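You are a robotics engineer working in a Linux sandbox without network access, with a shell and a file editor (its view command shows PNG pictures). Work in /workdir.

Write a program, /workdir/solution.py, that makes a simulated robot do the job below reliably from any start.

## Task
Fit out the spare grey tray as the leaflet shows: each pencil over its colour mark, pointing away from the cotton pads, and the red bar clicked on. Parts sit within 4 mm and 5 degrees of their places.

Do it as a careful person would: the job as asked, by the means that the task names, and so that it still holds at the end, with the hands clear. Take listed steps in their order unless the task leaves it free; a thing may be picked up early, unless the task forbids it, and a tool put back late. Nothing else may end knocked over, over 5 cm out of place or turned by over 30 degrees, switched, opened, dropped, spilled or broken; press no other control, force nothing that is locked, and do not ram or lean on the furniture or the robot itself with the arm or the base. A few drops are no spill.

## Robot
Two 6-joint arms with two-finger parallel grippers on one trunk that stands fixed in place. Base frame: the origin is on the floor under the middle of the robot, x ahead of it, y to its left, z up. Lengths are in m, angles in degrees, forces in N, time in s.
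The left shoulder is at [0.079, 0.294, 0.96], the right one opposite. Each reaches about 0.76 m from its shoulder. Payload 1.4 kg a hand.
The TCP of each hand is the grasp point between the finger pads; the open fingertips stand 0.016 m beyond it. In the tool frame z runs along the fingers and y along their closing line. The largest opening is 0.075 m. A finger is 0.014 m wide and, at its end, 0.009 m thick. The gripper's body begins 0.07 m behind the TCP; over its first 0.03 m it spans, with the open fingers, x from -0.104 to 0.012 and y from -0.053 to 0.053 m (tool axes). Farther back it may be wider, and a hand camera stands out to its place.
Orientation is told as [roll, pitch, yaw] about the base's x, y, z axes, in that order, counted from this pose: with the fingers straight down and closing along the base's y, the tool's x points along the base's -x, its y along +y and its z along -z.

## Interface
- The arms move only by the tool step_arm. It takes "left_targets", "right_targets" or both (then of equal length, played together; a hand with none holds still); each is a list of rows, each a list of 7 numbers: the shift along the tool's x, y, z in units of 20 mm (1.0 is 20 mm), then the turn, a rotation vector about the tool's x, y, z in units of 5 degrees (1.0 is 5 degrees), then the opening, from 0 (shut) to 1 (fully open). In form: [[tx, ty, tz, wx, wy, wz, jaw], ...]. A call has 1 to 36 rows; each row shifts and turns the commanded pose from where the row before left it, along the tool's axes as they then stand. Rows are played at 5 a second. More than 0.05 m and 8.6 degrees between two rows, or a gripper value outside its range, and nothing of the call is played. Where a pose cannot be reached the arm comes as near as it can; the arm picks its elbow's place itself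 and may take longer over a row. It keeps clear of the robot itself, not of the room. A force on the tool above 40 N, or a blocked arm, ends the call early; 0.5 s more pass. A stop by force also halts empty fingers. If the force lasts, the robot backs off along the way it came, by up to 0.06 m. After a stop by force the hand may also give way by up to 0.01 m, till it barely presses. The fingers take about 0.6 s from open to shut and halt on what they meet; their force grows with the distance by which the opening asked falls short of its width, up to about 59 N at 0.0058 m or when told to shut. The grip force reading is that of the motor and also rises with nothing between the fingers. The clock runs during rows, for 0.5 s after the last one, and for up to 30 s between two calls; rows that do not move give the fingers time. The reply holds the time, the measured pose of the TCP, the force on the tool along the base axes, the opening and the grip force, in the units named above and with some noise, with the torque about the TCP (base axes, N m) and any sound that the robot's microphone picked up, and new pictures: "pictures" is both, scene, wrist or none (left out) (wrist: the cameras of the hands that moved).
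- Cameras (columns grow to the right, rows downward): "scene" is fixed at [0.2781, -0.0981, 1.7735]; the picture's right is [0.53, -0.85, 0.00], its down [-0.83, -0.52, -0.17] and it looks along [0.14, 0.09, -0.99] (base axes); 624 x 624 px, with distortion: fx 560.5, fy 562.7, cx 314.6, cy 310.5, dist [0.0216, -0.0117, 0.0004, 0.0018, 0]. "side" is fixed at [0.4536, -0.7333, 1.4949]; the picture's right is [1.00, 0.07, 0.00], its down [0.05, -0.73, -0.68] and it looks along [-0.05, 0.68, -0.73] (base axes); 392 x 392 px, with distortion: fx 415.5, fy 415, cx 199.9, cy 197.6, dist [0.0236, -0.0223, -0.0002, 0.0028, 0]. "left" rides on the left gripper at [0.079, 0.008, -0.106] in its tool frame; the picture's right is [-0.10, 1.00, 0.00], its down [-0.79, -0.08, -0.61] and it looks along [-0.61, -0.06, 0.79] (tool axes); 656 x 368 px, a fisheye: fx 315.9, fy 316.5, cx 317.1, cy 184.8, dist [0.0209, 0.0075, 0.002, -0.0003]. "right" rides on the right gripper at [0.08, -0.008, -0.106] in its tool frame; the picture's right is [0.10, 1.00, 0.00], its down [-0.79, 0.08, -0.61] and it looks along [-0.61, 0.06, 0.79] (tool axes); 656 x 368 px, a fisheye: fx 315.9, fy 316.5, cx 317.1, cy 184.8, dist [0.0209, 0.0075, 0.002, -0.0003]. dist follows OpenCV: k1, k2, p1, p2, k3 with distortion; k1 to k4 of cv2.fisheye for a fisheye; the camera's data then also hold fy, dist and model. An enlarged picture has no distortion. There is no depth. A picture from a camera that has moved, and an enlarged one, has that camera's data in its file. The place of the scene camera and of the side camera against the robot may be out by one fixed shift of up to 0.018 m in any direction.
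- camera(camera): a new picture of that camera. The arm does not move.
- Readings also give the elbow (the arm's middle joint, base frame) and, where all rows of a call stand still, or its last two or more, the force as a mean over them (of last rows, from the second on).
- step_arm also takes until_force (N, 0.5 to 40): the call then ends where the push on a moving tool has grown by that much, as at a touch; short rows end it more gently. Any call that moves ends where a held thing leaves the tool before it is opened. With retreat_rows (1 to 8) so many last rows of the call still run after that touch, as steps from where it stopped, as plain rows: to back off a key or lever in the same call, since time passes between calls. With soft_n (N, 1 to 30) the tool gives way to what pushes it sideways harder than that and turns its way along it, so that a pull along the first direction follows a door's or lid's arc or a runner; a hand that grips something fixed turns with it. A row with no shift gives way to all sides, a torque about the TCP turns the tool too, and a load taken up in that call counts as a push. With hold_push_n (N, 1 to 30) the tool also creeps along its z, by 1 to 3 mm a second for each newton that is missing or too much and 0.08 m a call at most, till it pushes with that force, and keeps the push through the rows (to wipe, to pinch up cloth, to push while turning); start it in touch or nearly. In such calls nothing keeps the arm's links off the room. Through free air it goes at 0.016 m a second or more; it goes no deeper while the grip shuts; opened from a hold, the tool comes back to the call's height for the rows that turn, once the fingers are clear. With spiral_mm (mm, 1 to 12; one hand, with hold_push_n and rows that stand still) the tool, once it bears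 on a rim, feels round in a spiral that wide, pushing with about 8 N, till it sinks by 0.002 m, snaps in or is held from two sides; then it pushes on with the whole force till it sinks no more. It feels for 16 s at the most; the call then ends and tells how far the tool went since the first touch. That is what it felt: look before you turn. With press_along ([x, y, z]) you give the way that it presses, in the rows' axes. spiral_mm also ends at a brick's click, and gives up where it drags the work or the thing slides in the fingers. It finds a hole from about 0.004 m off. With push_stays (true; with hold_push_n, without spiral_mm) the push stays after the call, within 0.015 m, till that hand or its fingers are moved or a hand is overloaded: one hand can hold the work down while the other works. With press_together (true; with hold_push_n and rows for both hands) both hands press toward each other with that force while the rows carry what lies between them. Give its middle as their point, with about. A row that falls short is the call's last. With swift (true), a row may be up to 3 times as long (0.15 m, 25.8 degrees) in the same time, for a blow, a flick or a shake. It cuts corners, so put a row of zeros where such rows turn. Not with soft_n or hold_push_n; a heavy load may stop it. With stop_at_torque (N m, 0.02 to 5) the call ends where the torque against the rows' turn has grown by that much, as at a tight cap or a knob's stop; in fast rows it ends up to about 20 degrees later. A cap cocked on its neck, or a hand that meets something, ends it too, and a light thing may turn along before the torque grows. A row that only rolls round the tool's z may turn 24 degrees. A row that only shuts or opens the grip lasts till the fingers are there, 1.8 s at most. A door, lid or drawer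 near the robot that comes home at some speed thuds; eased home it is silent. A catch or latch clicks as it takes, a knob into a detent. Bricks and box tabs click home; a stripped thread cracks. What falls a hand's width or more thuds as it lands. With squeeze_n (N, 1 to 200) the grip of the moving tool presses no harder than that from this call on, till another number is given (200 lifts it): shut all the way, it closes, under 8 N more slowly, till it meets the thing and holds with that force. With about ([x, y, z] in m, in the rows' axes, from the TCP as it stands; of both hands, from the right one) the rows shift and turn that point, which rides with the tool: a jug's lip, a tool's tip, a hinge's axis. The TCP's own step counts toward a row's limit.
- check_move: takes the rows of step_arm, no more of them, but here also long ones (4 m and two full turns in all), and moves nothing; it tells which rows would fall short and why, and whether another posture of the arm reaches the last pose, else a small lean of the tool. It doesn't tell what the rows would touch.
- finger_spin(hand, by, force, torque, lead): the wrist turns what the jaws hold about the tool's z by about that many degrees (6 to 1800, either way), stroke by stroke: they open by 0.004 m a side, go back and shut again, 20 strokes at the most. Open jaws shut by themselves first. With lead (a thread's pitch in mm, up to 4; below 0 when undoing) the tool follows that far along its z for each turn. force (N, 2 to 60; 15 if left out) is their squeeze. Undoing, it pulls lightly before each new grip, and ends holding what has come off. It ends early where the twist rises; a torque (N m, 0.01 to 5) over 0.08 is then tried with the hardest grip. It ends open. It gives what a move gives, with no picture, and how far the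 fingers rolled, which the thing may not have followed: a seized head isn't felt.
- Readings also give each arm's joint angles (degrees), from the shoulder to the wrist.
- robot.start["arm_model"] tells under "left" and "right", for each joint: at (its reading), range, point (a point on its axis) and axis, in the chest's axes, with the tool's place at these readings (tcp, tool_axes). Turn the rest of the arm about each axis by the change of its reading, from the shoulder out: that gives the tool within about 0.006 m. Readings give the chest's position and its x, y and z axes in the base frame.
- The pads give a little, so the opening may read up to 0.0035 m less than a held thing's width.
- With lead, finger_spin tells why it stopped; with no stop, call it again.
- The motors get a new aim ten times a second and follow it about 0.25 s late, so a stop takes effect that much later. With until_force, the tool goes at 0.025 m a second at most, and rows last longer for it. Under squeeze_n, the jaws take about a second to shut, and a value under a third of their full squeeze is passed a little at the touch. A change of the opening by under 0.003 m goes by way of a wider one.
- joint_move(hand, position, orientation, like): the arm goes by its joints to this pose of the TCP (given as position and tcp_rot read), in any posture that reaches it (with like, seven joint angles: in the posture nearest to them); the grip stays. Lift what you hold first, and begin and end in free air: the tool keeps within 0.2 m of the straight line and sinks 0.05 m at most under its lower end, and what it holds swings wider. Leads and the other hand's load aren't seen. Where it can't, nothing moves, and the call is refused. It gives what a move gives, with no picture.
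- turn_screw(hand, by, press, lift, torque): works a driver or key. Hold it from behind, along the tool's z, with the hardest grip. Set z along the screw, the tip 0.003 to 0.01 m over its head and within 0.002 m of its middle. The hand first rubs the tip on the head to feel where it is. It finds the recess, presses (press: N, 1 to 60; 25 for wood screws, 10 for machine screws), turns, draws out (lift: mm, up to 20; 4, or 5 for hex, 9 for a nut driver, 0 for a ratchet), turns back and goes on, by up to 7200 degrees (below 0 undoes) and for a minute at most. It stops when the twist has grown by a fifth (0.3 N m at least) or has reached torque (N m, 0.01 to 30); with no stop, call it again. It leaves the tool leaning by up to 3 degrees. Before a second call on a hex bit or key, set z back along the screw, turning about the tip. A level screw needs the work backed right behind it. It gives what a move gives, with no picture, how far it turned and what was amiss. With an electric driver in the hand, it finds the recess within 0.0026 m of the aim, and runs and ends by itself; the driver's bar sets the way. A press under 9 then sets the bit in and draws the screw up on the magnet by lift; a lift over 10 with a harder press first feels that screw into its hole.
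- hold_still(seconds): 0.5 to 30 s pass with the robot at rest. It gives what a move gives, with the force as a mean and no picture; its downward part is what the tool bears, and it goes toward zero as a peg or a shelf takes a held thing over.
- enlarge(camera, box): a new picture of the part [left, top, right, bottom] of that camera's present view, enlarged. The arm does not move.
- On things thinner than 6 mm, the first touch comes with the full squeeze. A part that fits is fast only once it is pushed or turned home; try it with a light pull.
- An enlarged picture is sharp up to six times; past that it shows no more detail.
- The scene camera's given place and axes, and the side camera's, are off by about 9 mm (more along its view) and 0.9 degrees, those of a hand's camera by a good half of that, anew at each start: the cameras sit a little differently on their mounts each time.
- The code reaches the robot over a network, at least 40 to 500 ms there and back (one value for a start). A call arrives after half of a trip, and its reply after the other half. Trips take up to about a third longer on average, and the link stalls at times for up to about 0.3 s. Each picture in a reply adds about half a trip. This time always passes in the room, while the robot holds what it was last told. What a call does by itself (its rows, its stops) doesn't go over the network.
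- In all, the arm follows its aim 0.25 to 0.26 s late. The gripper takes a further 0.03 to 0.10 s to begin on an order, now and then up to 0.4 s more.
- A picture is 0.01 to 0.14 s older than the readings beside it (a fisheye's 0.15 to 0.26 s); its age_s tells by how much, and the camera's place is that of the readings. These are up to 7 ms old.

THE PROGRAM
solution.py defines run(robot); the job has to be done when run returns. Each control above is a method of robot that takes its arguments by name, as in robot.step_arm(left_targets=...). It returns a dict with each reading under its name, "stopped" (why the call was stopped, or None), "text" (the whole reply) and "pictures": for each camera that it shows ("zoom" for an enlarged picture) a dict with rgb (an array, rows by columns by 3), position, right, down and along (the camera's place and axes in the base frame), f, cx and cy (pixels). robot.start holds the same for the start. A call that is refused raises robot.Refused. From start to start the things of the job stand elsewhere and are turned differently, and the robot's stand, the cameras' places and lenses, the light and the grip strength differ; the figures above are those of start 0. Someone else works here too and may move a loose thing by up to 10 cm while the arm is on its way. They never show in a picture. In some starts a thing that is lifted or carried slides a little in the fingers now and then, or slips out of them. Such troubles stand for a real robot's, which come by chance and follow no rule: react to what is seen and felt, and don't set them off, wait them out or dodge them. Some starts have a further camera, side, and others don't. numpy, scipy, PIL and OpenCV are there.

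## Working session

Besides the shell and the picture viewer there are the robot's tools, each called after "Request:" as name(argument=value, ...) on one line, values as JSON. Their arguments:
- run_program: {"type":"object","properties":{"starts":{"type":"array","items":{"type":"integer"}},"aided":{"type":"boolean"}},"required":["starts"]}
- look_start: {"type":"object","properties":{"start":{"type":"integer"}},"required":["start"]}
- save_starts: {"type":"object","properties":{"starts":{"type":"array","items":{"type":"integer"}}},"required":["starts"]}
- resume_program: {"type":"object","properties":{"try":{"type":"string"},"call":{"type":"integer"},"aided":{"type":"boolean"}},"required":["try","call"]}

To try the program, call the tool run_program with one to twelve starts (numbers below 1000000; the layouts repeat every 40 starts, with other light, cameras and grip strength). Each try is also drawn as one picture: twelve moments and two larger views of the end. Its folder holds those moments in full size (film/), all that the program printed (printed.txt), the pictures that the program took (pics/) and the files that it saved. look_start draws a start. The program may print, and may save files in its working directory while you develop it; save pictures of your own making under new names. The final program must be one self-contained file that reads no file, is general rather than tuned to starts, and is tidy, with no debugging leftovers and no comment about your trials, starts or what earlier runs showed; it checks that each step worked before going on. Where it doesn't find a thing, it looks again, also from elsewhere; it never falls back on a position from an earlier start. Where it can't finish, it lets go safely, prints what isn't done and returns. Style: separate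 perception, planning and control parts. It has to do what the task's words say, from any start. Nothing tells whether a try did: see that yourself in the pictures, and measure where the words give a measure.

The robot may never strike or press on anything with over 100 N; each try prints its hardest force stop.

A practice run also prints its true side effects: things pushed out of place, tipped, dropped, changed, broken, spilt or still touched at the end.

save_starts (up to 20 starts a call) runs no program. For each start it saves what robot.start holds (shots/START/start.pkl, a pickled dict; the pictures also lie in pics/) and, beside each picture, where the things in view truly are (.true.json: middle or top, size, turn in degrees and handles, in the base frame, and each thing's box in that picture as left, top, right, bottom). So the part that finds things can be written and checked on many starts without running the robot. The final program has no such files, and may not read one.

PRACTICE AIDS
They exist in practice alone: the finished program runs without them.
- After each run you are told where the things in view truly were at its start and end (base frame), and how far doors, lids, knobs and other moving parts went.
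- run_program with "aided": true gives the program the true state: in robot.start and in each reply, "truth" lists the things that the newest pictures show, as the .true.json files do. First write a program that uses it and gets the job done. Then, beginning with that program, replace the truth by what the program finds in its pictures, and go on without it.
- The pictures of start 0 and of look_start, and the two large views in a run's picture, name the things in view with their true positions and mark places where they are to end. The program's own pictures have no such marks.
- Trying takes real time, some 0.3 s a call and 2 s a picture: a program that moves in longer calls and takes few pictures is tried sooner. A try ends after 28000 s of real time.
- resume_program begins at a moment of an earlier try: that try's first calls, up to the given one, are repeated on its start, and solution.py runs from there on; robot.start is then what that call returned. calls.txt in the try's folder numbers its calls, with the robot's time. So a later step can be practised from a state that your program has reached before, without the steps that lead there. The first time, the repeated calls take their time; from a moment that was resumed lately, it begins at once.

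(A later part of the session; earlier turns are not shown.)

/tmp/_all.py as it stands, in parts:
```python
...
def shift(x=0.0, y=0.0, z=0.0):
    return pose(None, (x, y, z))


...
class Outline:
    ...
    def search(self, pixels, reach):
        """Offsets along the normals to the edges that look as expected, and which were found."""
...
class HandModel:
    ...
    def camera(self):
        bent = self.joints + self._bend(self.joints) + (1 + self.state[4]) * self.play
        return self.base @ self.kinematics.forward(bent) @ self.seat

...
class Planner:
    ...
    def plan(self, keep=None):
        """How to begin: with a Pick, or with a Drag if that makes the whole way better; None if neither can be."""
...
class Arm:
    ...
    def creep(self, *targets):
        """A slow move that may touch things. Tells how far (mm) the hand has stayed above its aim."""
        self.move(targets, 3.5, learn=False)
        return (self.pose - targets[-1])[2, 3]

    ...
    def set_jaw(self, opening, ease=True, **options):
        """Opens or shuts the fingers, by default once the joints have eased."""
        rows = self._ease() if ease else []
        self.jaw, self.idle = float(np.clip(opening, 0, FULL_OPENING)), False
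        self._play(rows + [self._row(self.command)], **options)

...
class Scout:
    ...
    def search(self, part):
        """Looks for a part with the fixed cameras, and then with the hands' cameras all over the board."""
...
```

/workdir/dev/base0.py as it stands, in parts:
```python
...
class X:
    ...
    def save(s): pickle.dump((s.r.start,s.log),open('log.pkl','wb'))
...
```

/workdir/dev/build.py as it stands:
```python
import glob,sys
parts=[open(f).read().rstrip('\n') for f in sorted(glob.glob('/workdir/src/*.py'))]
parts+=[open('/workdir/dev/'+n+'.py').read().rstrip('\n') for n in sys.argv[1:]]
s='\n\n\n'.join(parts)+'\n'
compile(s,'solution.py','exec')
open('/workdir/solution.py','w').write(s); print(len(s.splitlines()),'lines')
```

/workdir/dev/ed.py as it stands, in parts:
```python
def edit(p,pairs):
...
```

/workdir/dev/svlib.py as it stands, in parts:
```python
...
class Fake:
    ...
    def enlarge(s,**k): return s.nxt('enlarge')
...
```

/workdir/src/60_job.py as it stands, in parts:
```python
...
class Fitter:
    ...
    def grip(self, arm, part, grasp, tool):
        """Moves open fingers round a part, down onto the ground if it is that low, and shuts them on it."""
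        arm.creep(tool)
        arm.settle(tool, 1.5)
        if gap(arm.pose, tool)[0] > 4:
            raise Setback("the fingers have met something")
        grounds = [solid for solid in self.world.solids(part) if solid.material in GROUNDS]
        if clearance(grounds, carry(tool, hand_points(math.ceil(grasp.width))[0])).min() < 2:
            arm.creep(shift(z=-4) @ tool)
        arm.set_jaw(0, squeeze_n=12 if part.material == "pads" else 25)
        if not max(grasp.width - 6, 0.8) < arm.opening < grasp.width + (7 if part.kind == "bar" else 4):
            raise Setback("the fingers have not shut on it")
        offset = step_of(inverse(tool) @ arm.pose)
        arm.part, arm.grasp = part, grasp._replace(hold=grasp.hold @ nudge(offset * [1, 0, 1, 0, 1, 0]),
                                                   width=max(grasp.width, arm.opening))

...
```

```bash
cd /workdir && sed -n '20,140p' runs/043_start133/out.txt | cut -c1-170
```

```text
[35 96] ===== first pencil rest r125 (306.5 -97.8 749.6) (296.0 -94.5 750.7)
[35 96]   plan 14.0 l tip(15.5 0.0 0.7) z(0.0 0.0 -10.0) w6.0 open 15 swing (25.0 -0.0 -0.0)
[40 141]    jaw 62.0 -> 62.1 0.0 (-0.0 -0.0 -0.1)
[41 142]  look l 0.92 131  (1.1 -1.2 1.3) open 62.1
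[41 142]   track first pencil rest sh 0.97 n 35 g 0.59 d (9.1 0.8 -0.0 -0.1 -0.1 0.2)   
[41 142]   plan 16.4 l tip(0.0 0.0 0.7) z(0.0 0.0 -10.0) w6.0 open 15 swing (25.0 -0.0 0.0)
[42 170]    jaw 15.4 -> 15.4 0.1 (-0.1 0.1 -0.1)
[44 173]    creep (3.0 0.2 9.4 0.2 -0.2 0.1) F (2.8 -1.5 8.0)
[45 174]    creep (2.9 0.1 9.2 0.2 -0.2 0.2) F (2.6 -0.2 8.0)
[46 176]    creep (2.9 0.2 9.1 0.1 -0.2 0.2) F (3.3 -1.5 9.3)
[47 177]    creep (2.8 0.2 9.3 0.1 -0.2 0.2) F (2.6 -0.6 8.0)
[47 177] PRINT first pencil rest: the fingers have met something
[47 177]   free_hands
[48 178]    jaw 20.2 -> 20.3 0.2 (-0.7 1.4 2.5)
[49 179]    creep (0.2 0.2 -0.7 -0.0 0.1 -0.1) F (-0.8 0.0 -1.0)
[51 183]    jaw 40.0 -> 40.4 0.1 (-0.3 0.7 -0.0)
[51 183] ===== first pencil rest r255 (306.7 -95.7 750.9) (296.0 -94.5 750.7)
[51 183]   SEARCH first pencil rest
[61 192] survey scene (295.4 -99.1 749.4 -0.1 -0.2 0.4)
[61 192]   located first pencil rest (-111.7 33.9 0.8 0.0 0.0 93.1) False
[64 207]  look r 0.92 464  (0.9 -0.2 -0.1) open 75.3
[66 214]  look r 0.74 224  (-0.3 1.7 -0.1) open 75.3
[66 214]   track first pencil rest sh 0.90 n 9 g 0.56 d (2.4 -0.7 0.1 0.0 -0.0 0.7)   
[66 214]   STUDY first pencil rest True (-111.7 37.0 1.2 -3.0 -3.8 92.9) 
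[66 214]   plan 15.4 l tip(15.5 0.0 0.5) z(0.0 0.0 -10.0) w6.0 open 16 swing (30.0 -0.0 -0.0)
[71 257]    jaw 62.0 -> 62.0 0.0 (-0.9 1.4 -0.9)
[72 258]  look l 0.96 163  (-0.2 0.4 -0.5) open 62.0
[72 258]   track first pencil rest sh 1.00 n 34 g 0.53 d (1.9 0.8 0.1 0.1 0.0 0.3)   
[72 258]   plan 15.0 l tip(15.5 0.0 -2.0) z(0.0 0.0 -10.0) w6.0 open 16 swing (30.0 0.0 -0.0)
[73 278]    jaw 16.0 -> 16.3 0.0 (0.1 -0.2 0.6)
[75 281]    creep (4.1 -0.2 11.7 -0.0 -0.1 0.3) F (5.2 -0.1 9.6)
[76 282]    creep (4.1 -0.3 11.6 0.0 -0.1 0.5) F (4.0 -0.5 9.2)
[77 284]    creep (3.9 -0.3 11.4 -0.3 -0.3 0.5) F (5.1 -1.2 10.6)
[78 285]    creep (3.6 0.0 11.6 -0.2 -0.2 0.5) F (3.6 1.6 8.2)
[78 285] PRINT first pencil rest: the fingers have met something
[78 285]   free_hands
[79 286]    jaw 21.2 -> 20.9 0.0 (-0.4 1.2 2.8)
[80 288]    creep (-1.2 0.9 -1.1 0.2 0.2 -0.0) F (-0.9 0.5 -1.0)
[82 291]    jaw 30.0 -> 29.8 0.2 (-0.4 0.6 0.3)
[82 291] ===== first pencil rest r383 (307.0 -94.7 751.7) (293.3 -96.0 748.4)
[82 291]   SEARCH first pencil rest
[92 300] survey scene (295.4 -99.1 749.4 -0.1 -0.2 0.4)
[92 300]   located first pencil rest (-111.5 36.1 0.8 0.0 0.0 93.0) False
[95 314]  look r 0.92 456  (0.1 -0.1 0.5) open 75.3
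[97 321]  look r 0.76 229  (0.5 -0.3 0.0) open 75.3
[97 321]   track first pencil rest sh 1.00 n 9 g 0.54 d (0.7 -0.2 0.0 -0.0 0.0 0.4)   
[97 321]   STUDY first pencil rest True (-111.6 36.9 0.9 -2.1 -2.8 93.1) 
[97 321]   plan 19.2 l tip(29.0 0.0 -0.3) z(-1.7 0.0 -9.8) w6.0 open 16 swing (30.0 0.0 0.0)
[102 364]    jaw 62.0 -> 61.9 0.0 (-1.5 1.9 -1.1)
[103 365]  look l 0.85 186  (-1.7 0.3 -0.5) open 61.9
[103 365]   track first pencil rest sh 0.97 n 28 g 0.54 d (0.3 1.0 0.2 0.1 0.3 0.1)   
[103 365]   plan 21.1 l tip(15.5 0.0 1.8) z(0.0 0.0 -10.0) w6.0 open 16 swing (30.0 0.0 0.0)
[106 389]  look l 0.96 147  (-0.1 1.7 -1.5) open 74.8
[106 389]   track first pencil rest sh 1.00 n 32 g 0.56 d (0.5 -0.2 0.0 0.0 0.1 0.2)   
[106 389]   plan 19.7 l tip(15.5 0.0 1.8) z(0.0 0.0 -10.0) w6.0 open 16 swing (30.0 0.0 -0.0)
[107 413]    jaw 16.0 -> 16.1 0.0 (-0.8 0.8 0.1)
[109 416]    creep (3.1 0.4 9.7 -0.1 -0.2 0.0) F (3.1 -0.7 9.7)
[110 417]    creep (3.1 0.3 10.0 -0.1 -0.2 0.0) F (2.5 -0.1 8.0)
[111 419]    creep (2.9 0.3 9.9 -0.1 -0.2 0.1) F (3.1 -0.4 9.4)
[112 420]    creep (2.7 0.4 9.8 -0.2 -0.2 0.2) F (2.8 0.1 8.6)
[112 420] PRINT first pencil rest: the fingers have met something
[112 420]   free_hands
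[113 421]    jaw 20.8 -> 20.6 0.0 (-0.9 1.0 2.7)
[114 422]    creep (-1.9 1.0 0.0 -0.0 0.1 -0.1) F (-0.9 0.9 -0.3)
[116 425]    jaw 30.0 -> 29.6 0.0 (-1.1 1.5 -0.6)
[116 425] ===== first pencil rest r548 (307.9 -91.8 750.8) (292.7 -95.7 748.5)
[116 425]   SEARCH first pencil rest
[126 435] survey scene (295.4 -99.1 749.4 -0.1 -0.2 0.4)
[126 435]   located first pencil rest (-111.5 35.1 0.9 0.0 0.0 93.0) False
[129 449]  look r 0.92 497  (-0.1 0.3 0.6) open 75.3
[131 456]  look r 0.80 240  (0.5 0.4 0.1) open 75.3
[131 456]   track first pencil rest sh 1.00 n 9 g 0.59 d (1.7 -0.6 0.1 -0.0 0.0 0.6)   
[131 456]   STUDY first pencil rest True (-111.8 37.3 0.6 -1.7 -1.8 93.1) 
[131 456]   plan 20.1 l tip(44.5 0.0 0.8) z(-1.7 0.0 -9.8) w6.0 open 16 swing (30.0 0.0 0.0)
[136 505]    jaw 62.0 -> 61.6 0.0 (-0.1 -0.1 0.0)
[137 506]  look l 0.83 212  (0.0 -0.6 0.6) open 61.6
[137 506]   track first pencil rest sh 0.96 n 26 g 0.54 d (-0.8 1.0 0.2 0.1 0.3 0.1)   
[137 506]   plan 21.5 l tip(29.0 0.0 0.8) z(-1.7 0.0 -9.8) w6.0 open 16 swing (30.0 0.0 0.0)
[138 537]    jaw 16.0 -> 15.7 0.0 (-1.2 0.2 -0.6)
[140 540]    creep (-1.7 1.2 1.7 0.2 0.3 -0.1) F (1.8 1.3 2.1)
[141 541]    creep (-1.7 1.3 1.6 0.2 0.3 -0.1) F (-1.4 1.2 1.7)
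[142 542]    creep (-1.7 1.2 1.7 0.2 0.3 -0.1) F (-1.0 1.0 2.8)
[143 543]    creep (-1.7 1.2 1.6 0.2 0.3 -0.1) F (-1.3 1.6 2.9)
[144 545]    jaw 0.0 -> 5.2 26.1 (-0.1 0.1 0.1)
[145 546]    creep (-0.4 0.4 0.1 0.0 0.0 -0.0) F (1.0 0.2 -1.0)
[148 552]  look l 0.88 316  (0.1 -1.1 0.3) open 5.3
[148 552]   in_hand first pencil rest sh 1.00 n 37 g 0.29 d (-0.5 0.0 0.2 0.2 -0.0 -0.1)   
[148 552]   lower (115.0 25.0 -4.1 0.0 0.0 90.0)
[150 556]    creep (-2.7 2.0 -1.5 0.2 0.3 -0.0) F (-1.0 0.5 2.2)
[151 557]    creep (-3.0 1.9 -1.4 0.3 0.4 -0.1) F (-3.2 2.4 -0.3)
[152 558]    creep (-2.4 1.2 -1.2 0.2 0.3 -0.0) F (-2.3 2.0 -0.2)
[153 558]    creep (-2.7 -0.1 -0.3 0.0 0.3 -0.2) F (-0.3 -0.3 -0.3)
[154 560]    jaw 14.0 -> 14.4 0.1 (0.2 0.2 0.2)
[155 561]    creep (-0.8 0.3 -1.1 0.1 0.1 -0.0) F (-0.2 0.3 -1.4)
[157 564]   plan 0.7 r tip(-17.5 0.0 -5.0) z(-1.7 0.0 -9.8) w6.0 open 22 swing (0.0 0.0 0.0)
[162 582]  look r 0.80 280  (0.7 1.0 -1.3) open 75.3
[162 582]   track first pencil rest sh 1.00 n 126 g 0.51 d (0.7 -0.8 0.1 0.0 -0.1 0.2)   
[162 582]   plan 0.7 r tip(-17.5 0.0 -5.0) z(-1.7 0.0 -9.8) w6.0 open 22 swing (-0.0 0.0 -0.0)
[163 588]    jaw 22.0 -> 22.6 0.1 (0.2 0.1 0.1)
[165 591]    creep (-2.2 -1.4 -1.1 -0.3 0.5 -0.0) F (-1.7 -1.3 1.3)
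[166 592]    creep (-1.1 -0.6 -1.0 -0.2 0.2 -0.1) F (-0.3 0.4 -1.3)
[167 594]    jaw 0.0 -> 5.6 27.8 (1.7 1.4 0.2)
[168 595]    creep (0.1 0.0 -1.3 -0.1 0.1 -0.0) F (0.1 0.2 -0.9)
[171 602]  look r 0.81 777  (0.8 -1.0 -0.6) open 5.6
[171 602]   in_hand first pencil rest sh 1.00 n 53 g 0.31 d (0.0 0.0 0.0 -0.0 0.0 0.1)   
[173 604]  look r 0.85 881  (-0.2 -0.2 -0.2) open 5.6
[173 604]   in_hand first pencil rest sh 0.98 n 54 g 0.20 d (0.7 0.0 0.0 -0.0 0.0 0.0)   
[174 606]    creep (-0.8 -0.1 -0.0 0.0 -0.2 0.2) F (-1.7 -0.3 1.2)
[175 609]    creep (-0.0 0.9 2.7 0.3 -0.1 0.0) F (-1.7 -0.2 0.4)
[176 611]    creep (-0.9 -0.5 1.2 0.1 -0.2 -0.0) F (0.8 -0.1 2.2)
[177 612]    jaw 13.0 -> 13.6 0.1 (-0.2 -0.0 -0.0)
[178 614]    creep (0.2 0.2 -0.2 -0.0 0.0 0.0) F (0.9 1.2 -1.4)
[182 621]  look r 0.81 269  (0.2 -0.1 -0.4) open 75.0
[182 621]   in_place first pencil rest sh 1.00 n 61 g 0.26 d (-0.3 -0.4 0.0 0.5 -0.0 0.1)   
[182 621]   SEEN first pencil rest True (-0.3 -0.4 0.0 0.5 -0.0 0.1) 
[182 621] ===== red bar r771 (307.4 -91.0 750.2) (292.5 -94.5 750.1)
[182 621]   plan 6.9 r tip(2.0 0.0 4.1) z(1.7 0.0 -9.8) w8.0 open 24 swing (0.0 0.0 0.0)
[184 630]  look r 0.89 275  (-0.5 -1.3 2.0) open 75.0
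[184 630]   track red bar sh 1.00 n 65 g 0.90 d (-0.2 -0.4 -0.3 -0.0 0.0 -0.2)   
[184 630]   plan 7.0 r tip(2.0 0.0 4.1) z(1.7 0.0 -9.8) w8.0 open 24 swing (0.0 0.0 -0.0)
[185 640]    jaw 24.0 -> 28.3 0.1 (0.5 -0.2 -0.9)
```

```bash
cd /workdir && sed -n '20,162p' runs/043_start225/out.txt | cut -c1-150 | grep -v creep
```

```text
[35 102] ===== first pencil rest r126 (409.4 -94.7 750.5) (420.9 -91.3 752.0)
[35 102]   plan 4.4 l tip(-0.0 6.2 5.1) z(-0.0 -8.5 5.3) w0.0 DRAG (-170.0 210.0 0.0)39 swing (-0.0 -0.0 -0.0)
[40 143]  look l 0.73 350  (-0.3 -1.7 -1.7) open 75.0
[40 143]   track first pencil rest sh 0.98 n 60 g 0.74 d (2.6 -0.5 0.5 0.1 0.6 1.2)   
[40 143]   plan 4.5 l tip(-0.0 6.2 5.1) z(-0.0 -8.5 5.3) w0.0 DRAG (-170.0 210.0 0.0)39 swing (0.0 -0.0 0.0)
[41 154]    jaw 0.0 -> 0.7 0.1 (0.1 -0.5 -0.4)
[44 161]     push (688.0 159.8 762.9) (32.9 1.9 -99.7) (-4.5 1.0 4.6)
[45 163]     push (696.7 174.5 762.9) (32.9 2.1 -100.3) (-1.0 -2.0 3.7)
[46 164]     push (700.9 194.5 762.8) (33.4 1.4 -100.7) (4.7 -3.3 4.0)
[47 166]     push (696.0 219.1 762.4) (31.7 2.1 -100.7) (3.4 -2.5 3.9)
[48 168]     push (692.6 240.8 761.4) (31.1 1.8 -100.1) (0.7 -2.9 5.5)
[49 169]     push (691.8 259.2 761.4) (30.7 2.2 -100.4) (0.1 -2.2 4.1)
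[50 171]     push (691.3 282.6 761.4) (30.7 1.8 -100.2) (2.9 -2.6 4.2)
[51 172]     push (691.8 299.7 761.6) (30.8 2.2 -100.3) (4.1 -3.6 6.1)
[52 174]     push (689.8 325.4 761.5) (30.1 2.3 -100.0) (2.7 -1.7 5.5)
[53 175]     push (689.9 340.4 760.9) (30.2 1.7 -100.1) (1.2 -1.1 3.8)
[54 177]     push (688.9 359.4 760.7) (30.0 1.7 -100.4) (-1.2 -2.5 6.5)
[55 178]     push (679.1 364.8 755.2) (31.7 1.6 -101.4) (6.2 -3.0 2.8)
[56 180]    press 5 (-0.2 203.3 -10.4 -0.5 -1.6 -1.5) None ''
[59 184]   plan 2.1 l tip(2.5 6.2 4.4) z(2.6 -8.5 4.6) w0.0 DRAG (-180.0 10.0 0.0)19 swing (-0.0 0.0 0.0)
[61 223]  look l 0.96 44  (-1.5 3.3 2.7) open 74.9
[61 223]   track first pencil rest sh 1.00 n 63 g 0.68 d (-6.1 -0.0 8.5 0.0 -2.5 -0.4)   
[61 223]   plan 2.4 l tip(2.5 6.2 4.4) z(2.6 -8.5 4.6) w0.0 DRAG (-190.0 20.0 0.0)20 swing (-0.0 0.0 0.0)
[62 235]    jaw 0.0 -> 0.4 0.0 (-1.1 0.8 -2.2)
[65 241]     push (707.7 346.3 760.3) (-33.7 -1.0 107.9) (-3.9 0.4 3.5)
[66 243]     push (700.4 356.9 760.5) (-36.2 1.1 107.3) (5.7 -0.1 3.6)
[67 245]     push (687.0 366.1 760.1) (-33.5 -0.3 108.0) (3.4 -1.4 5.0)
[68 246]     push (663.6 372.6 759.5) (-32.4 -1.9 109.1) (4.3 -0.6 4.9)
[69 248]     push (644.1 372.5 759.0) (-32.6 -2.1 108.8) (3.3 -0.6 5.6)
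[70 250]     push (622.7 370.3 758.4) (-32.6 -1.8 108.6) (4.0 -0.8 5.6)
[71 252]     push (602.0 369.2 757.9) (-32.3 -1.4 108.4) (3.7 -0.7 6.5)
[72 254]     push (580.1 369.2 757.6) (-32.2 -1.5 107.7) (3.8 -0.5 6.9)
[73 255]     push (560.0 368.8 757.5) (-31.6 -1.6 108.0) (2.2 0.5 6.6)
[74 257]     push (538.0 368.9 757.4) (-31.6 -1.5 108.2) (3.3 -0.8 7.1)
[75 258]     push (518.9 370.4 757.2) (-31.3 -1.6 108.1) (3.7 -1.7 7.6)
[76 260]     push (507.4 369.8 757.2) (-31.3 -1.6 108.2) (4.7 -0.2 7.1)
[77 261]    press 5 (-186.0 21.1 -1.8 0.0 -1.1 0.1) None ''
[80 266]   plan 16.0 l tip(0.0 -2.6 0.0) z(0.0 -10.0 0.0) w17.6 open 34 swing (0.0 0.0 -0.0)
[82 295]  look l 1.00 50  (-0.2 0.6 0.4) open 75.2
[82 295]   track first pencil rest sh 0.91 n 68 g 0.51 d (4.3 -0.2 9.8 -0.0 0.9 0.6)   
[82 295]   plan 16.1 l tip(0.0 -2.6 0.0) z(0.0 -10.0 0.0) w17.6 open 34 swing (-0.0 0.0 -0.0)
[83 320]    jaw 33.6 -> 39.0 0.0 (-0.6 -0.3 -0.8)
[87 328]    jaw 0.0 -> 16.9 21.9 (0.8 0.1 0.9)
[89 331]   HANDOVER (-60.0 95.6 95.1 45.0 7.9 18.9) r tip(33.0 -0.0 -5.0) z(1.7 -0.0 -9.8) w6.0
[91 337]  look l 0.92 369  (0.3 1.7 -0.1) open 16.9
[91 337]   in_hand first pencil rest sh 0.98 n 43 g 0.22 d (-0.1 -0.1 -0.1 0.1 0.0 0.1)   
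[92 339]    jaw 30.0 -> 30.2 0.1 (-0.5 -1.5 0.4)
[96 349]  look r 0.80 416  (0.2 0.6 -0.9) open 30.2
[96 349]   offered first pencil rest sh 0.90 n 75 g 0.34 d (-1.2 -2.9 -0.9 0.6 0.3 -0.8)   
[98 352]  look r 0.81 398  (-0.3 0.6 0.1) open 30.2
[98 352]   offered first pencil rest sh 0.95 n 57 g 0.35 d (0.2 0.1 -0.1 0.3 -0.1 -0.1)   
[101 359]    jaw 0.0 -> 5.1 25.2 (-0.1 -0.0 -0.2)
[102 360]    jaw 29.6 -> 29.7 0.0 (-0.3 -0.9 0.4)
[108 380]  look r 0.85 655  (-0.1 0.2 0.1) open 5.1
[108 380]   in_hand first pencil rest sh 0.96 n 53 g 0.45 d (-0.1 0.3 -0.4 0.9 -0.3 -0.2)   
[110 383]  look r 0.86 659  (1.9 0.2 1.7) open 5.1
[110 383]   in_hand first pencil rest sh 1.00 n 57 g 0.40 d (-0.2 0.1 -0.5 0.7 -0.6 0.1)   
[114 392]    jaw 13.0 -> 13.3 0.1 (0.0 0.0 0.0)
[119 402]  look r 0.86 315  (-0.6 0.5 0.5) open 75.0
[119 402]   in_place first pencil rest sh 1.00 n 58 g 0.22 d (-0.3 -1.4 0.0 0.3 -0.0 0.1)   
[119 402]   SEEN first pencil rest True (-0.3 -1.4 0.0 0.3 -0.0 0.1) 
[119 402] ===== red bar r497 (409.2 -96.2 743.7) (419.9 -94.9 749.8)
[119 402]   plan 2.7 r tip(-11.2 0.0 5.3) z(4.7 0.0 -8.8) w8.0 open 24 swing (0.0 -0.0 -0.0)
[121 408]  look r 0.93 336  (-1.1 -0.7 0.2) open 75.0
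[121 408]   track red bar sh 1.00 n 82 g 0.86 d (0.1 -0.6 -0.2 0.0 -0.1 -0.2)   
[121 408]   plan 2.7 r tip(-11.2 0.0 5.3) z(4.7 0.0 -8.8) w8.0 open 24 swing (-0.0 -0.0 -0.0)
[122 414]    jaw 24.0 -> 24.0 0.0 (1.4 -0.1 1.7)
[125 419]    jaw 0.0 -> 12.9 22.5 (-0.3 -0.0 -1.8)
[129 427]  look r 0.78 694  (0.4 -1.2 0.7) open 12.9
[129 427]   in_hand red bar sh 0.24 n 16 g -0.47 d (-0.7 -0.1 -1.2 -0.1 1.2 0.4) FAILED  
[129 427] PRINT red bar: it does not show in the hand
[129 427]   free_hands
[130 429] STOPPED stopped in row 2 (right hand): the held thing left the tool; the commanded pose is now the measured one
[130 429] EXTRA [('stopped in row 2 (right hand)', 'the held thing left the tool; the commanded pose is now the measured one')]
[131 430] PRINT red bar: stopped in row 2 (right hand): the held thing left the tool; the commanded pose is now the measured one
[131 430]   free_hands
[132 431]    jaw 5.1 -> 6.1 0.1 (-0.0 0.0 -0.0)
[134 434]   SEARCH red bar
[143 442] survey scene (409.7 -94.3 739.0 -0.0 0.2 0.3)
[143 442]   located red bar (-9.0 -95.0 26.8 -0.8 9.1 11.8) False
[146 458]  look r 0.86 565  (-0.2 1.7 0.1) open 74.8
[148 464]  look r 0.88 486  (-0.2 1.4 -0.7) open 74.8
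[148 464]   track red bar sh 0.48 n 30 g 0.49 d (0.7 -0.4 0.1 -0.0 -0.0 -0.1)   
[148 464]   STUDY red bar True (-11.7 -95.6 19.3 176.1 18.5 -14.7) 
[148 464] ===== red bar r568 (409.2 -96.2 743.7) (419.9 -94.4 746.7)
[148 464]   plan 22.1 l tip(17.5 -0.0 -2.0) z(1.7 0.0 9.8) w14.0 open 33 swing (-21.0 -0.0 -0.0)
[153 514]  look l 0.91 393  (-0.1 0.5 1.4) open 74.5
[153 514]   track red bar sh 0.99 n 77 g 0.68 d (0.1 -0.4 0.2 -0.1 -0.2 0.0)   
[153 514]   plan 22.1 l tip(17.5 -0.0 -2.0) z(1.7 0.0 9.8) w14.0 open 33 swing (-21.0 -0.0 -0.0)
[154 548]    jaw 32.9 -> 32.5 0.0 (-0.4 0.2 -0.9)
[160 557]    jaw 0.0 -> 13.1 17.3 (0.7 0.0 0.1)
[162 560]   HANDOVER (-0.7 7.3 99.2 -0.0 -127.3 127.3) r tip(-33.0 0.0 -7.9) z(-1.7 0.0 -9.8) w14.0
[164 572]  look l 0.91 277  (0.7 -2.1 2.3) open 13.0
[164 572]   in_hand red bar sh 0.00 n 0 g 0.02 d (0.0 0.0 0.0 0.0 0.0 0.0) UNSURE  
[165 575]    jaw 38.0 -> 39.1 0.0 (-0.0 -0.1 1.9)
[169 589]  look r 0.92 203  (1.1 1.3 3.2) open 38.1
[169 589]   offered red bar sh 0.00 n 0 g 0.38 d (0.0 0.0 0.0 0.0 0.0 0.0) UNSURE  
[171 592]  look r 0.92 125  (-0.3 0.3 -0.1) open 38.1
[171 592]   offered red bar sh 0.00 n 0 g 0.39 d (0.0 0.0 0.0 0.0 0.0 0.0) UNSURE  
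[174 598]    jaw 0.0 -> 14.2 21.0 (0.9 0.4 -0.0)
[175 600]    jaw 26.0 -> 26.1 0.0 (0.6 0.3 -0.4)
[181 623]  look r 0.84 674  (-0.5 0.8 -0.5) open 13.1
[181 623]   in_hand red bar sh 0.95 n 78 g 0.80 d (0.1 0.2 -1.0 -0.1 0.8 0.1)   
[181 623]   lower (0.0 0.0 2.0 0.0 0.0 180.0)
[183 627] EXTRA [('heard', 'snap')]
[187 632]     push (435.6 -155.1 789.2) (-0.6 -5.5 -0.7) (-5.6 -1.4 18.2)
[188 634]     push (435.6 -154.8 789.7) (-0.6 -5.5 -0.7) (-3.5 -0.3 9.6)
[189 636]    jaw 21.2 -> 20.9 0.0 (-1.3 0.0 0.2)
[190 637]    press 20 (-1.3 0.0 -0.4 0.1 0.3 0.1) (-3.8 -55.2 35.2 1.3 0.0 179.9) 'snap'
[191 638]    jaw 21.2 -> 20.9 0.0 (-0.2 -0.1 -0.2)
[194 643]   SEEN red bar True (0.0 0.0 0.0 0.0 0.0 0.0) 
[194 643] ===== review
[196 646]  look r 0.87 749  (0.4 0.1 0.3) open 75.0
[198 650]  look r 0.86 704  (0.6 0.3 -0.9) open 75.0
[198 650]   free_hands
[200 658] PRINT Not done: divider, second pencil rest, pink pencil, purple pencil, blue pencil, turquoise pencil, green pencil, yellow pencil, orange 
[200 658] END r1015
```

```bash
cd /workdir && python - <<'E'
import glob,re
for f in sorted(glob.glob('runs/0[34]*_start*/out.txt')):
    L=open(f).read().splitlines(); part=None; plan=None
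    for i,l in enumerate(L):
        if '=====' in l: part=l
        if ' plan ' in l: plan=l
        m=re.search(r'jaw 0.0 -> ([\d.]+) ([\d.]+)',l)
        if m and part and 'red bar' in part and plan and 'w8.0' in plan and float(m.group(1))>9:
            nxt=[x for x in L[i+1:i+12] if 'in_hand' in x or 'PRINT' in x][:1]
            print(f[5:-8],plan.split('plan')[1][:50],m.group(1),L[i-1].split(']')[1][:40],nxt and nxt[0].split(']')[1][:70])
E
grep -c "red bar.*" runs/04*/out.txt | wc -l; grep -A8 "^\[122 414" runs/043_start225/out.txt; cat runs/043_start133/calls.txt | sed -n '52,66p' | cut -c1-150
```

```text
032_start27  2.1 l tip(11.2 0.0 5.3) z(-4.7 0.0 -8.8) w8.0 ope 12.9     creep (0.0 0.3 -0.7 0.0 0.0 -0.0) F     in_hand red bar sh 1.00 n 67 g 0.73 d (-0.8 -0.0 0.8 0.0 -0.1 0.3) 
039_start44  2.0 l tip(17.5 0.0 4.1) z(1.7 -0.0 -9.8) w8.0 ope 12.9     creep (-0.6 0.0 -1.0 0.1 0.1 -0.0) F  PRINT red bar: stopped in row 1 (left hand): the held thing left the 
043_start225  2.7 r tip(-11.2 0.0 5.3) z(4.7 0.0 -8.8) w8.0 ope 12.9     creep (-0.1 -0.1 -0.3 -0.1 0.0 0.0)     in_hand red bar sh 0.24 n 16 g -0.47 d (-0.7 -0.1 -1.2 -0.1 1.2 0.4
26
[122 414]    jaw 24.0 -> 24.0 0.0 (1.4 -0.1 1.7)
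[124 417]    creep (-0.1 -0.1 -0.3 -0.1 0.0 0.0) F (0.6 0.4 0.8)
[125 419]    jaw 0.0 -> 12.9 22.5 (-0.3 -0.0 -1.8)
[126 421]    creep (-0.1 -0.0 -3.3 -0.0 -0.0 -0.0) F (0.2 0.0 -1.0)
[129 427]  look r 0.78 694  (0.4 -1.2 0.7) open 12.9
[129 427]   in_hand red bar sh 0.24 n 16 g -0.47 d (-0.7 -0.1 -1.2 -0.1 1.2 0.4) FAILED  
[129 427] PRINT red bar: it does not show in the hand
[129 427]   free_hands
[130 429] STOPPED stopped in row 2 (right hand): the held thing left the tool; the commanded pose is now the measured one
52 186.5 s step_arm
53 187.7 s step_arm
54 192.1 s step_arm
55 192.1 s camera
56 192.9 s enlarge
57 193.0 s enlarge
58 193.1 s enlarge
59 193.2 s enlarge
60 193.3 s enlarge
61 193.4 s enlarge
62 203.1 s step_arm
63 206.1 s step_arm
64 206.9 s step_arm
65 213.1 s step_arm
66 213.9 s step_arm
```

```bash
cd /workdir && python - <<'E'
exec(open('dev/ed.py').read())
edit('src/60_job.py',[('''        """Moves open fingers round a part, down onto the ground if it is that low, and shuts them on it."""
''','''        """Moves open fingers round a part, down onto the ground if it is that low, and shuts them on it.

        Fingers that catch the thin plate under the bar's handle are set a little higher.
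        """
'''),('''        if not max(grasp.width - 6, 0.8) < arm.opening < grasp.width + (7 if part.kind == "bar" else 4):
''','''        if part.kind == "bar" and arm.opening > grasp.width + 3:
            arm.set_jaw(arm.opening + 8)
            arm.creep(shift(z=4) @ arm.pose)
            arm.set_jaw(0)
        if not max(grasp.width - 6, 0.8) < arm.opening < grasp.width + 4:
''')])
E
sed -n '42,50p' runs/043_start133/calls.txt
cat > solution.py <<'E'
def run(robot):
    robot.camera(camera="left")
    robot.enlarge(camera="left", box=[230,100,430,260])
    robot.enlarge(camera="scene", box=[170,320,330,480])
    robot.enlarge(camera="side", box=[20,120,180,280])
E
```

```text
42 170.2 s step_arm
43 171.7 s step_arm
44 173.3 s step_arm
45 174.5 s step_arm
46 175.7 s step_arm
47 176.9 s step_arm
48 178.0 s step_arm
49 179.4 s step_arm
50 181.5 s step_arm
```

Request:
resume_program(try="043_start133", call=46)

```text
start 133: the program ran to its end; ended at 175 s after 4 calls; force stops 0; side effects: pt tray is still touched; picture: runs/044_start133/film.png
truly, at the start (base frame, m): tray divider middle [0.481, 0.025, 0.761], turned -90.0 degrees; pencil rest middle [0.599, -0.016, 0.749], turned -6.0 degrees; pencil rest middle [0.194, -0.058, 0.749], turned -177.0 degrees; carmine studio pencil middle [0.372, 0.18, 0.767], turned -90.0 degrees; tangerine studio pencil middle [0.486, 0.18, 0.767], turned 90.0 degrees; lemon studio pencil middle [0.258, 0.18, 0.767], turned -90.0 degrees; leaf studio pencil middle [0.448, 0.18, 0.767], turned -90.0 degrees; turquoise studio pencil middle [0.334, 0.18, 0.767], turned 90.0 degrees; cobalt studio pencil middle [0.524, 0.18, 0.767], turned -90.0 degrees; plum studio pencil middle [0.296, 0.18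, 0.767], turned -90.0 degrees; blush studio pencil middle [0.41, 0.18, 0.767], turned -90.0 degrees; banded cotton pad bundle middle [0.461, -0.339, 0.76], turned 153.0 degrees; pink block eraser middle [0.426, -0.237, 0.755], turned 57.0 degrees; green block eraser middle [0.524, -0.169, 0.755], turned -140.0 degrees; clip bar middle [0.567, -0.23, 0.756], turned 98.0 degrees; pencil project board middle [0.391, -0.06, 0.754], turned -90.0 degrees
truly, at the end (base frame, m): tray divider middle [0.481, 0.025, 0.761], turned -90.0 degrees; pencil rest middle [0.599, -0.016, 0.749], turned -6.0 degrees; pencil rest middle [0.194, -0.058, 0.749], turned -177.0 degrees; carmine studio pencil middle [0.372, 0.18, 0.767], turned -90.0 degrees; tangerine studio pencil middle [0.486, 0.18, 0.767], turned 90.0 degrees; lemon studio pencil middle [0.258, 0.18, 0.767], turned -90.0 degrees; leaf studio pencil middle [0.448, 0.18, 0.767], turned -90.0 degrees; turquoise studio pencil middle [0.334, 0.18, 0.767], turned 90.0 degrees; cobalt studio pencil middle [0.524, 0.18, 0.767], turned -90.0 degrees; plum studio pencil middle [0.296, 0.18, 0.767], turned -90.0 degrees; blush studio pencil middle [0.41, 0.18, 0.767], turned -90.0 degrees; banded cotton pad bundle middle [0.461, -0.339, 0.76], turned 153.0 degrees; pink block eraser middle [0.426, -0.237, 0.755], turned 57.0 degrees; green block eraser middle [0.524, -0.169, 0.755], turned -140.0 degrees; clip bar middle [0.567, -0.23, 0.756], turned 98.0 degrees; spare grey tray middle [0.306, -0.095, 0.763], turned -90.0 degrees
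```

```bash
cd /workdir && python dev/build.py dbg err4; ls runs/044_start133/pics | tail; python -c "
from PIL import Image
import glob
fs=sorted(glob.glob('runs/044_start133/pics/*.png'))[-4:]
W=Image.new('RGB',(1320,1100))
for i,f in enumerate(fs):
    im=Image.open(f).convert('RGB').point(lambda v:255*(v/255)**.7); print(f,im.size); W.paste(im,((i%2)*660,(i//2)*470))
W.save('/tmp/v.png')"
```

```text
2845 lines
060_left.json
060_left.png
061_zoom.json
061_zoom.png
062_zoom.json
062_zoom.png
063_zoom.json
063_zoom.png
runs/044_start133/pics/060_left.png (656, 368)
runs/044_start133/pics/061_zoom.png (656, 656)
runs/044_start133/pics/062_zoom.png (624, 624)
runs/044_start133/pics/063_zoom.png (392, 392)
```

View /tmp/v.png

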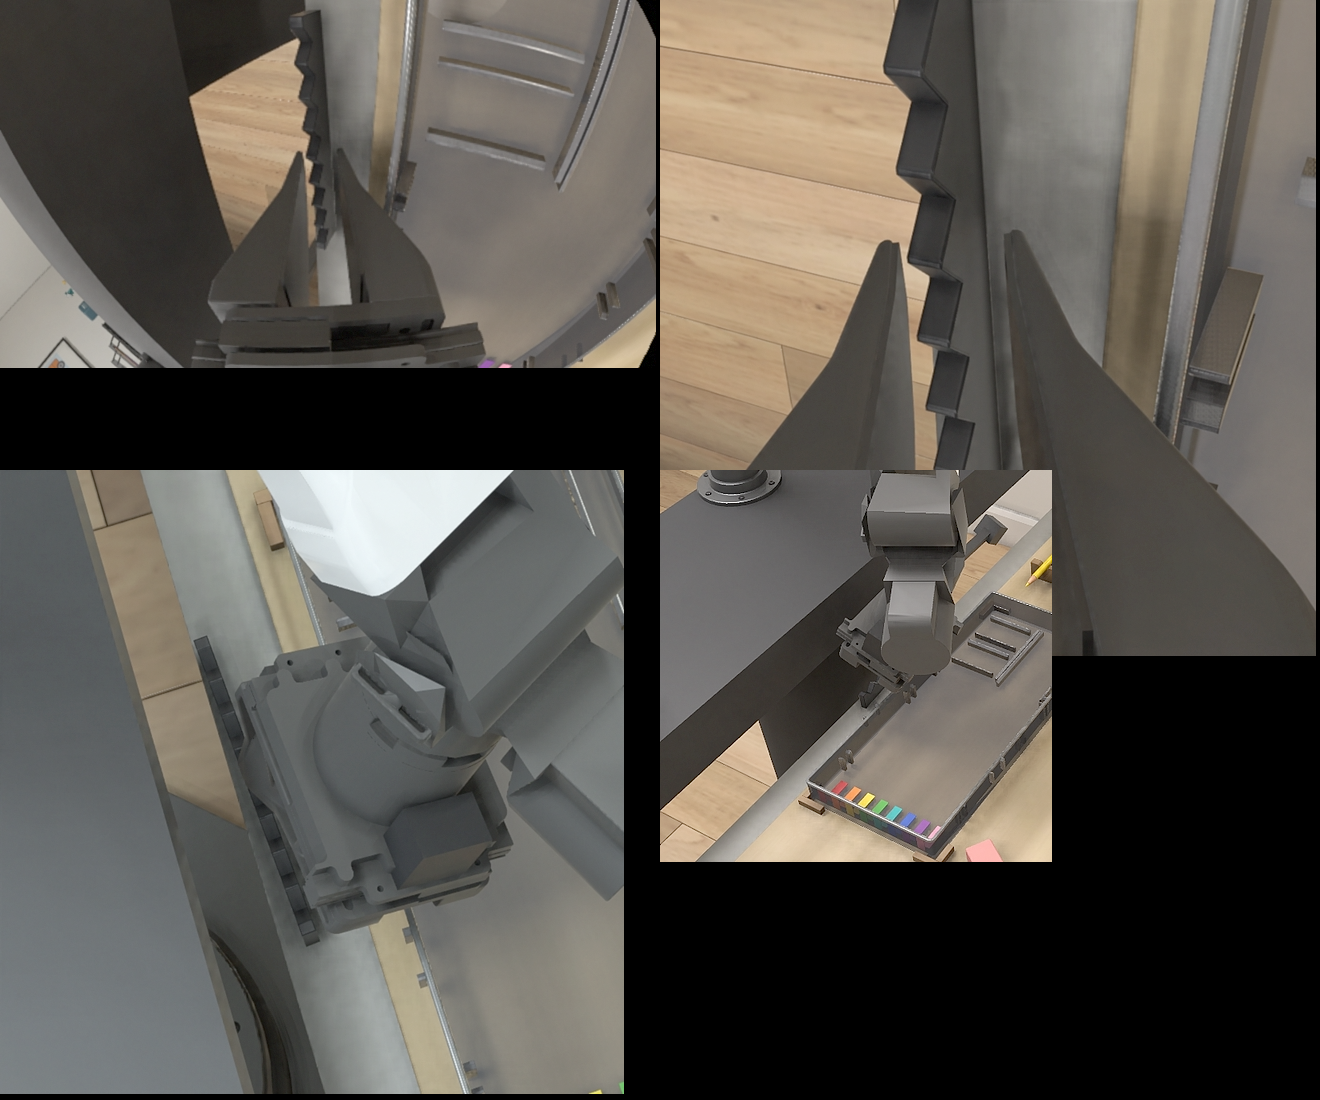

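```bash
cd /workdir && python dev/build.py && python dev/unused.py; awk 'length>120' solution.py; grep -n "#" solution.py | grep -v "=====" | head -40; grep -n -i -E "open\(|pickle|truth|debug|start [0-9]|layout|trial" solution.py; cp -r src src_v045; cp solution.py /tmp/final_045.py; head -24 solution.py
```

```text
2715 lines
undefined self in top
26:# Geometry: rigid poses (4 x 4, millimetres) and convex solids
204:# Models: the board, the tray, the parts and the hand
205:#
206:# The board's frame has its origin on the board under the tray's middle, x across the tray
207:# (from the red mark to the pink one), y along it (from the marks to the pads) and z up.
208:# A part's frame has its origin in the part's middle, x along it and z up as it is to sit.
238:CHEST = [box((-200, CHEST_FRONT), (-430, 430), (845, 919), UNKNOWN, False)]  # in the base frame
506:# Perception: pictures and the fit of models to their edges
1275:# Planning: arm kinematics, and the error between readings and the true hand
1519:# Planning: grasps, ways to let go, and routes
1520:#
1521:# Each choice has a cost: nothing for an upright hand with room to spare, infinity if it cannot be.
2005:# Control: the arms
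2270:# Control: the job
"""Fits out the spare grey tray: divider, pencil rests, pencils, cotton pads, erasers and the red bar.

Perception fits solid models to the edges in the cameras' pictures; this finds the parts and
corrects each arm's model of its own errors. Planning chooses grasps, ways to let go and routes.
Control carries them out, checks each step by sight, feel or sound, and begins it anew if it fails.
Lengths are in millimetres and angles in degrees.
"""

import contextlib
import copy
import functools
import itertools
import math
from collections import namedtuple

import cv2
import numpy as np
from scipy import ndimage
from scipy.optimize import linprog
from scipy.sparse.csgraph import dijkstra
from scipy.spatial import ConvexHull, KDTree
from scipy.spatial.transform import Rotation
```

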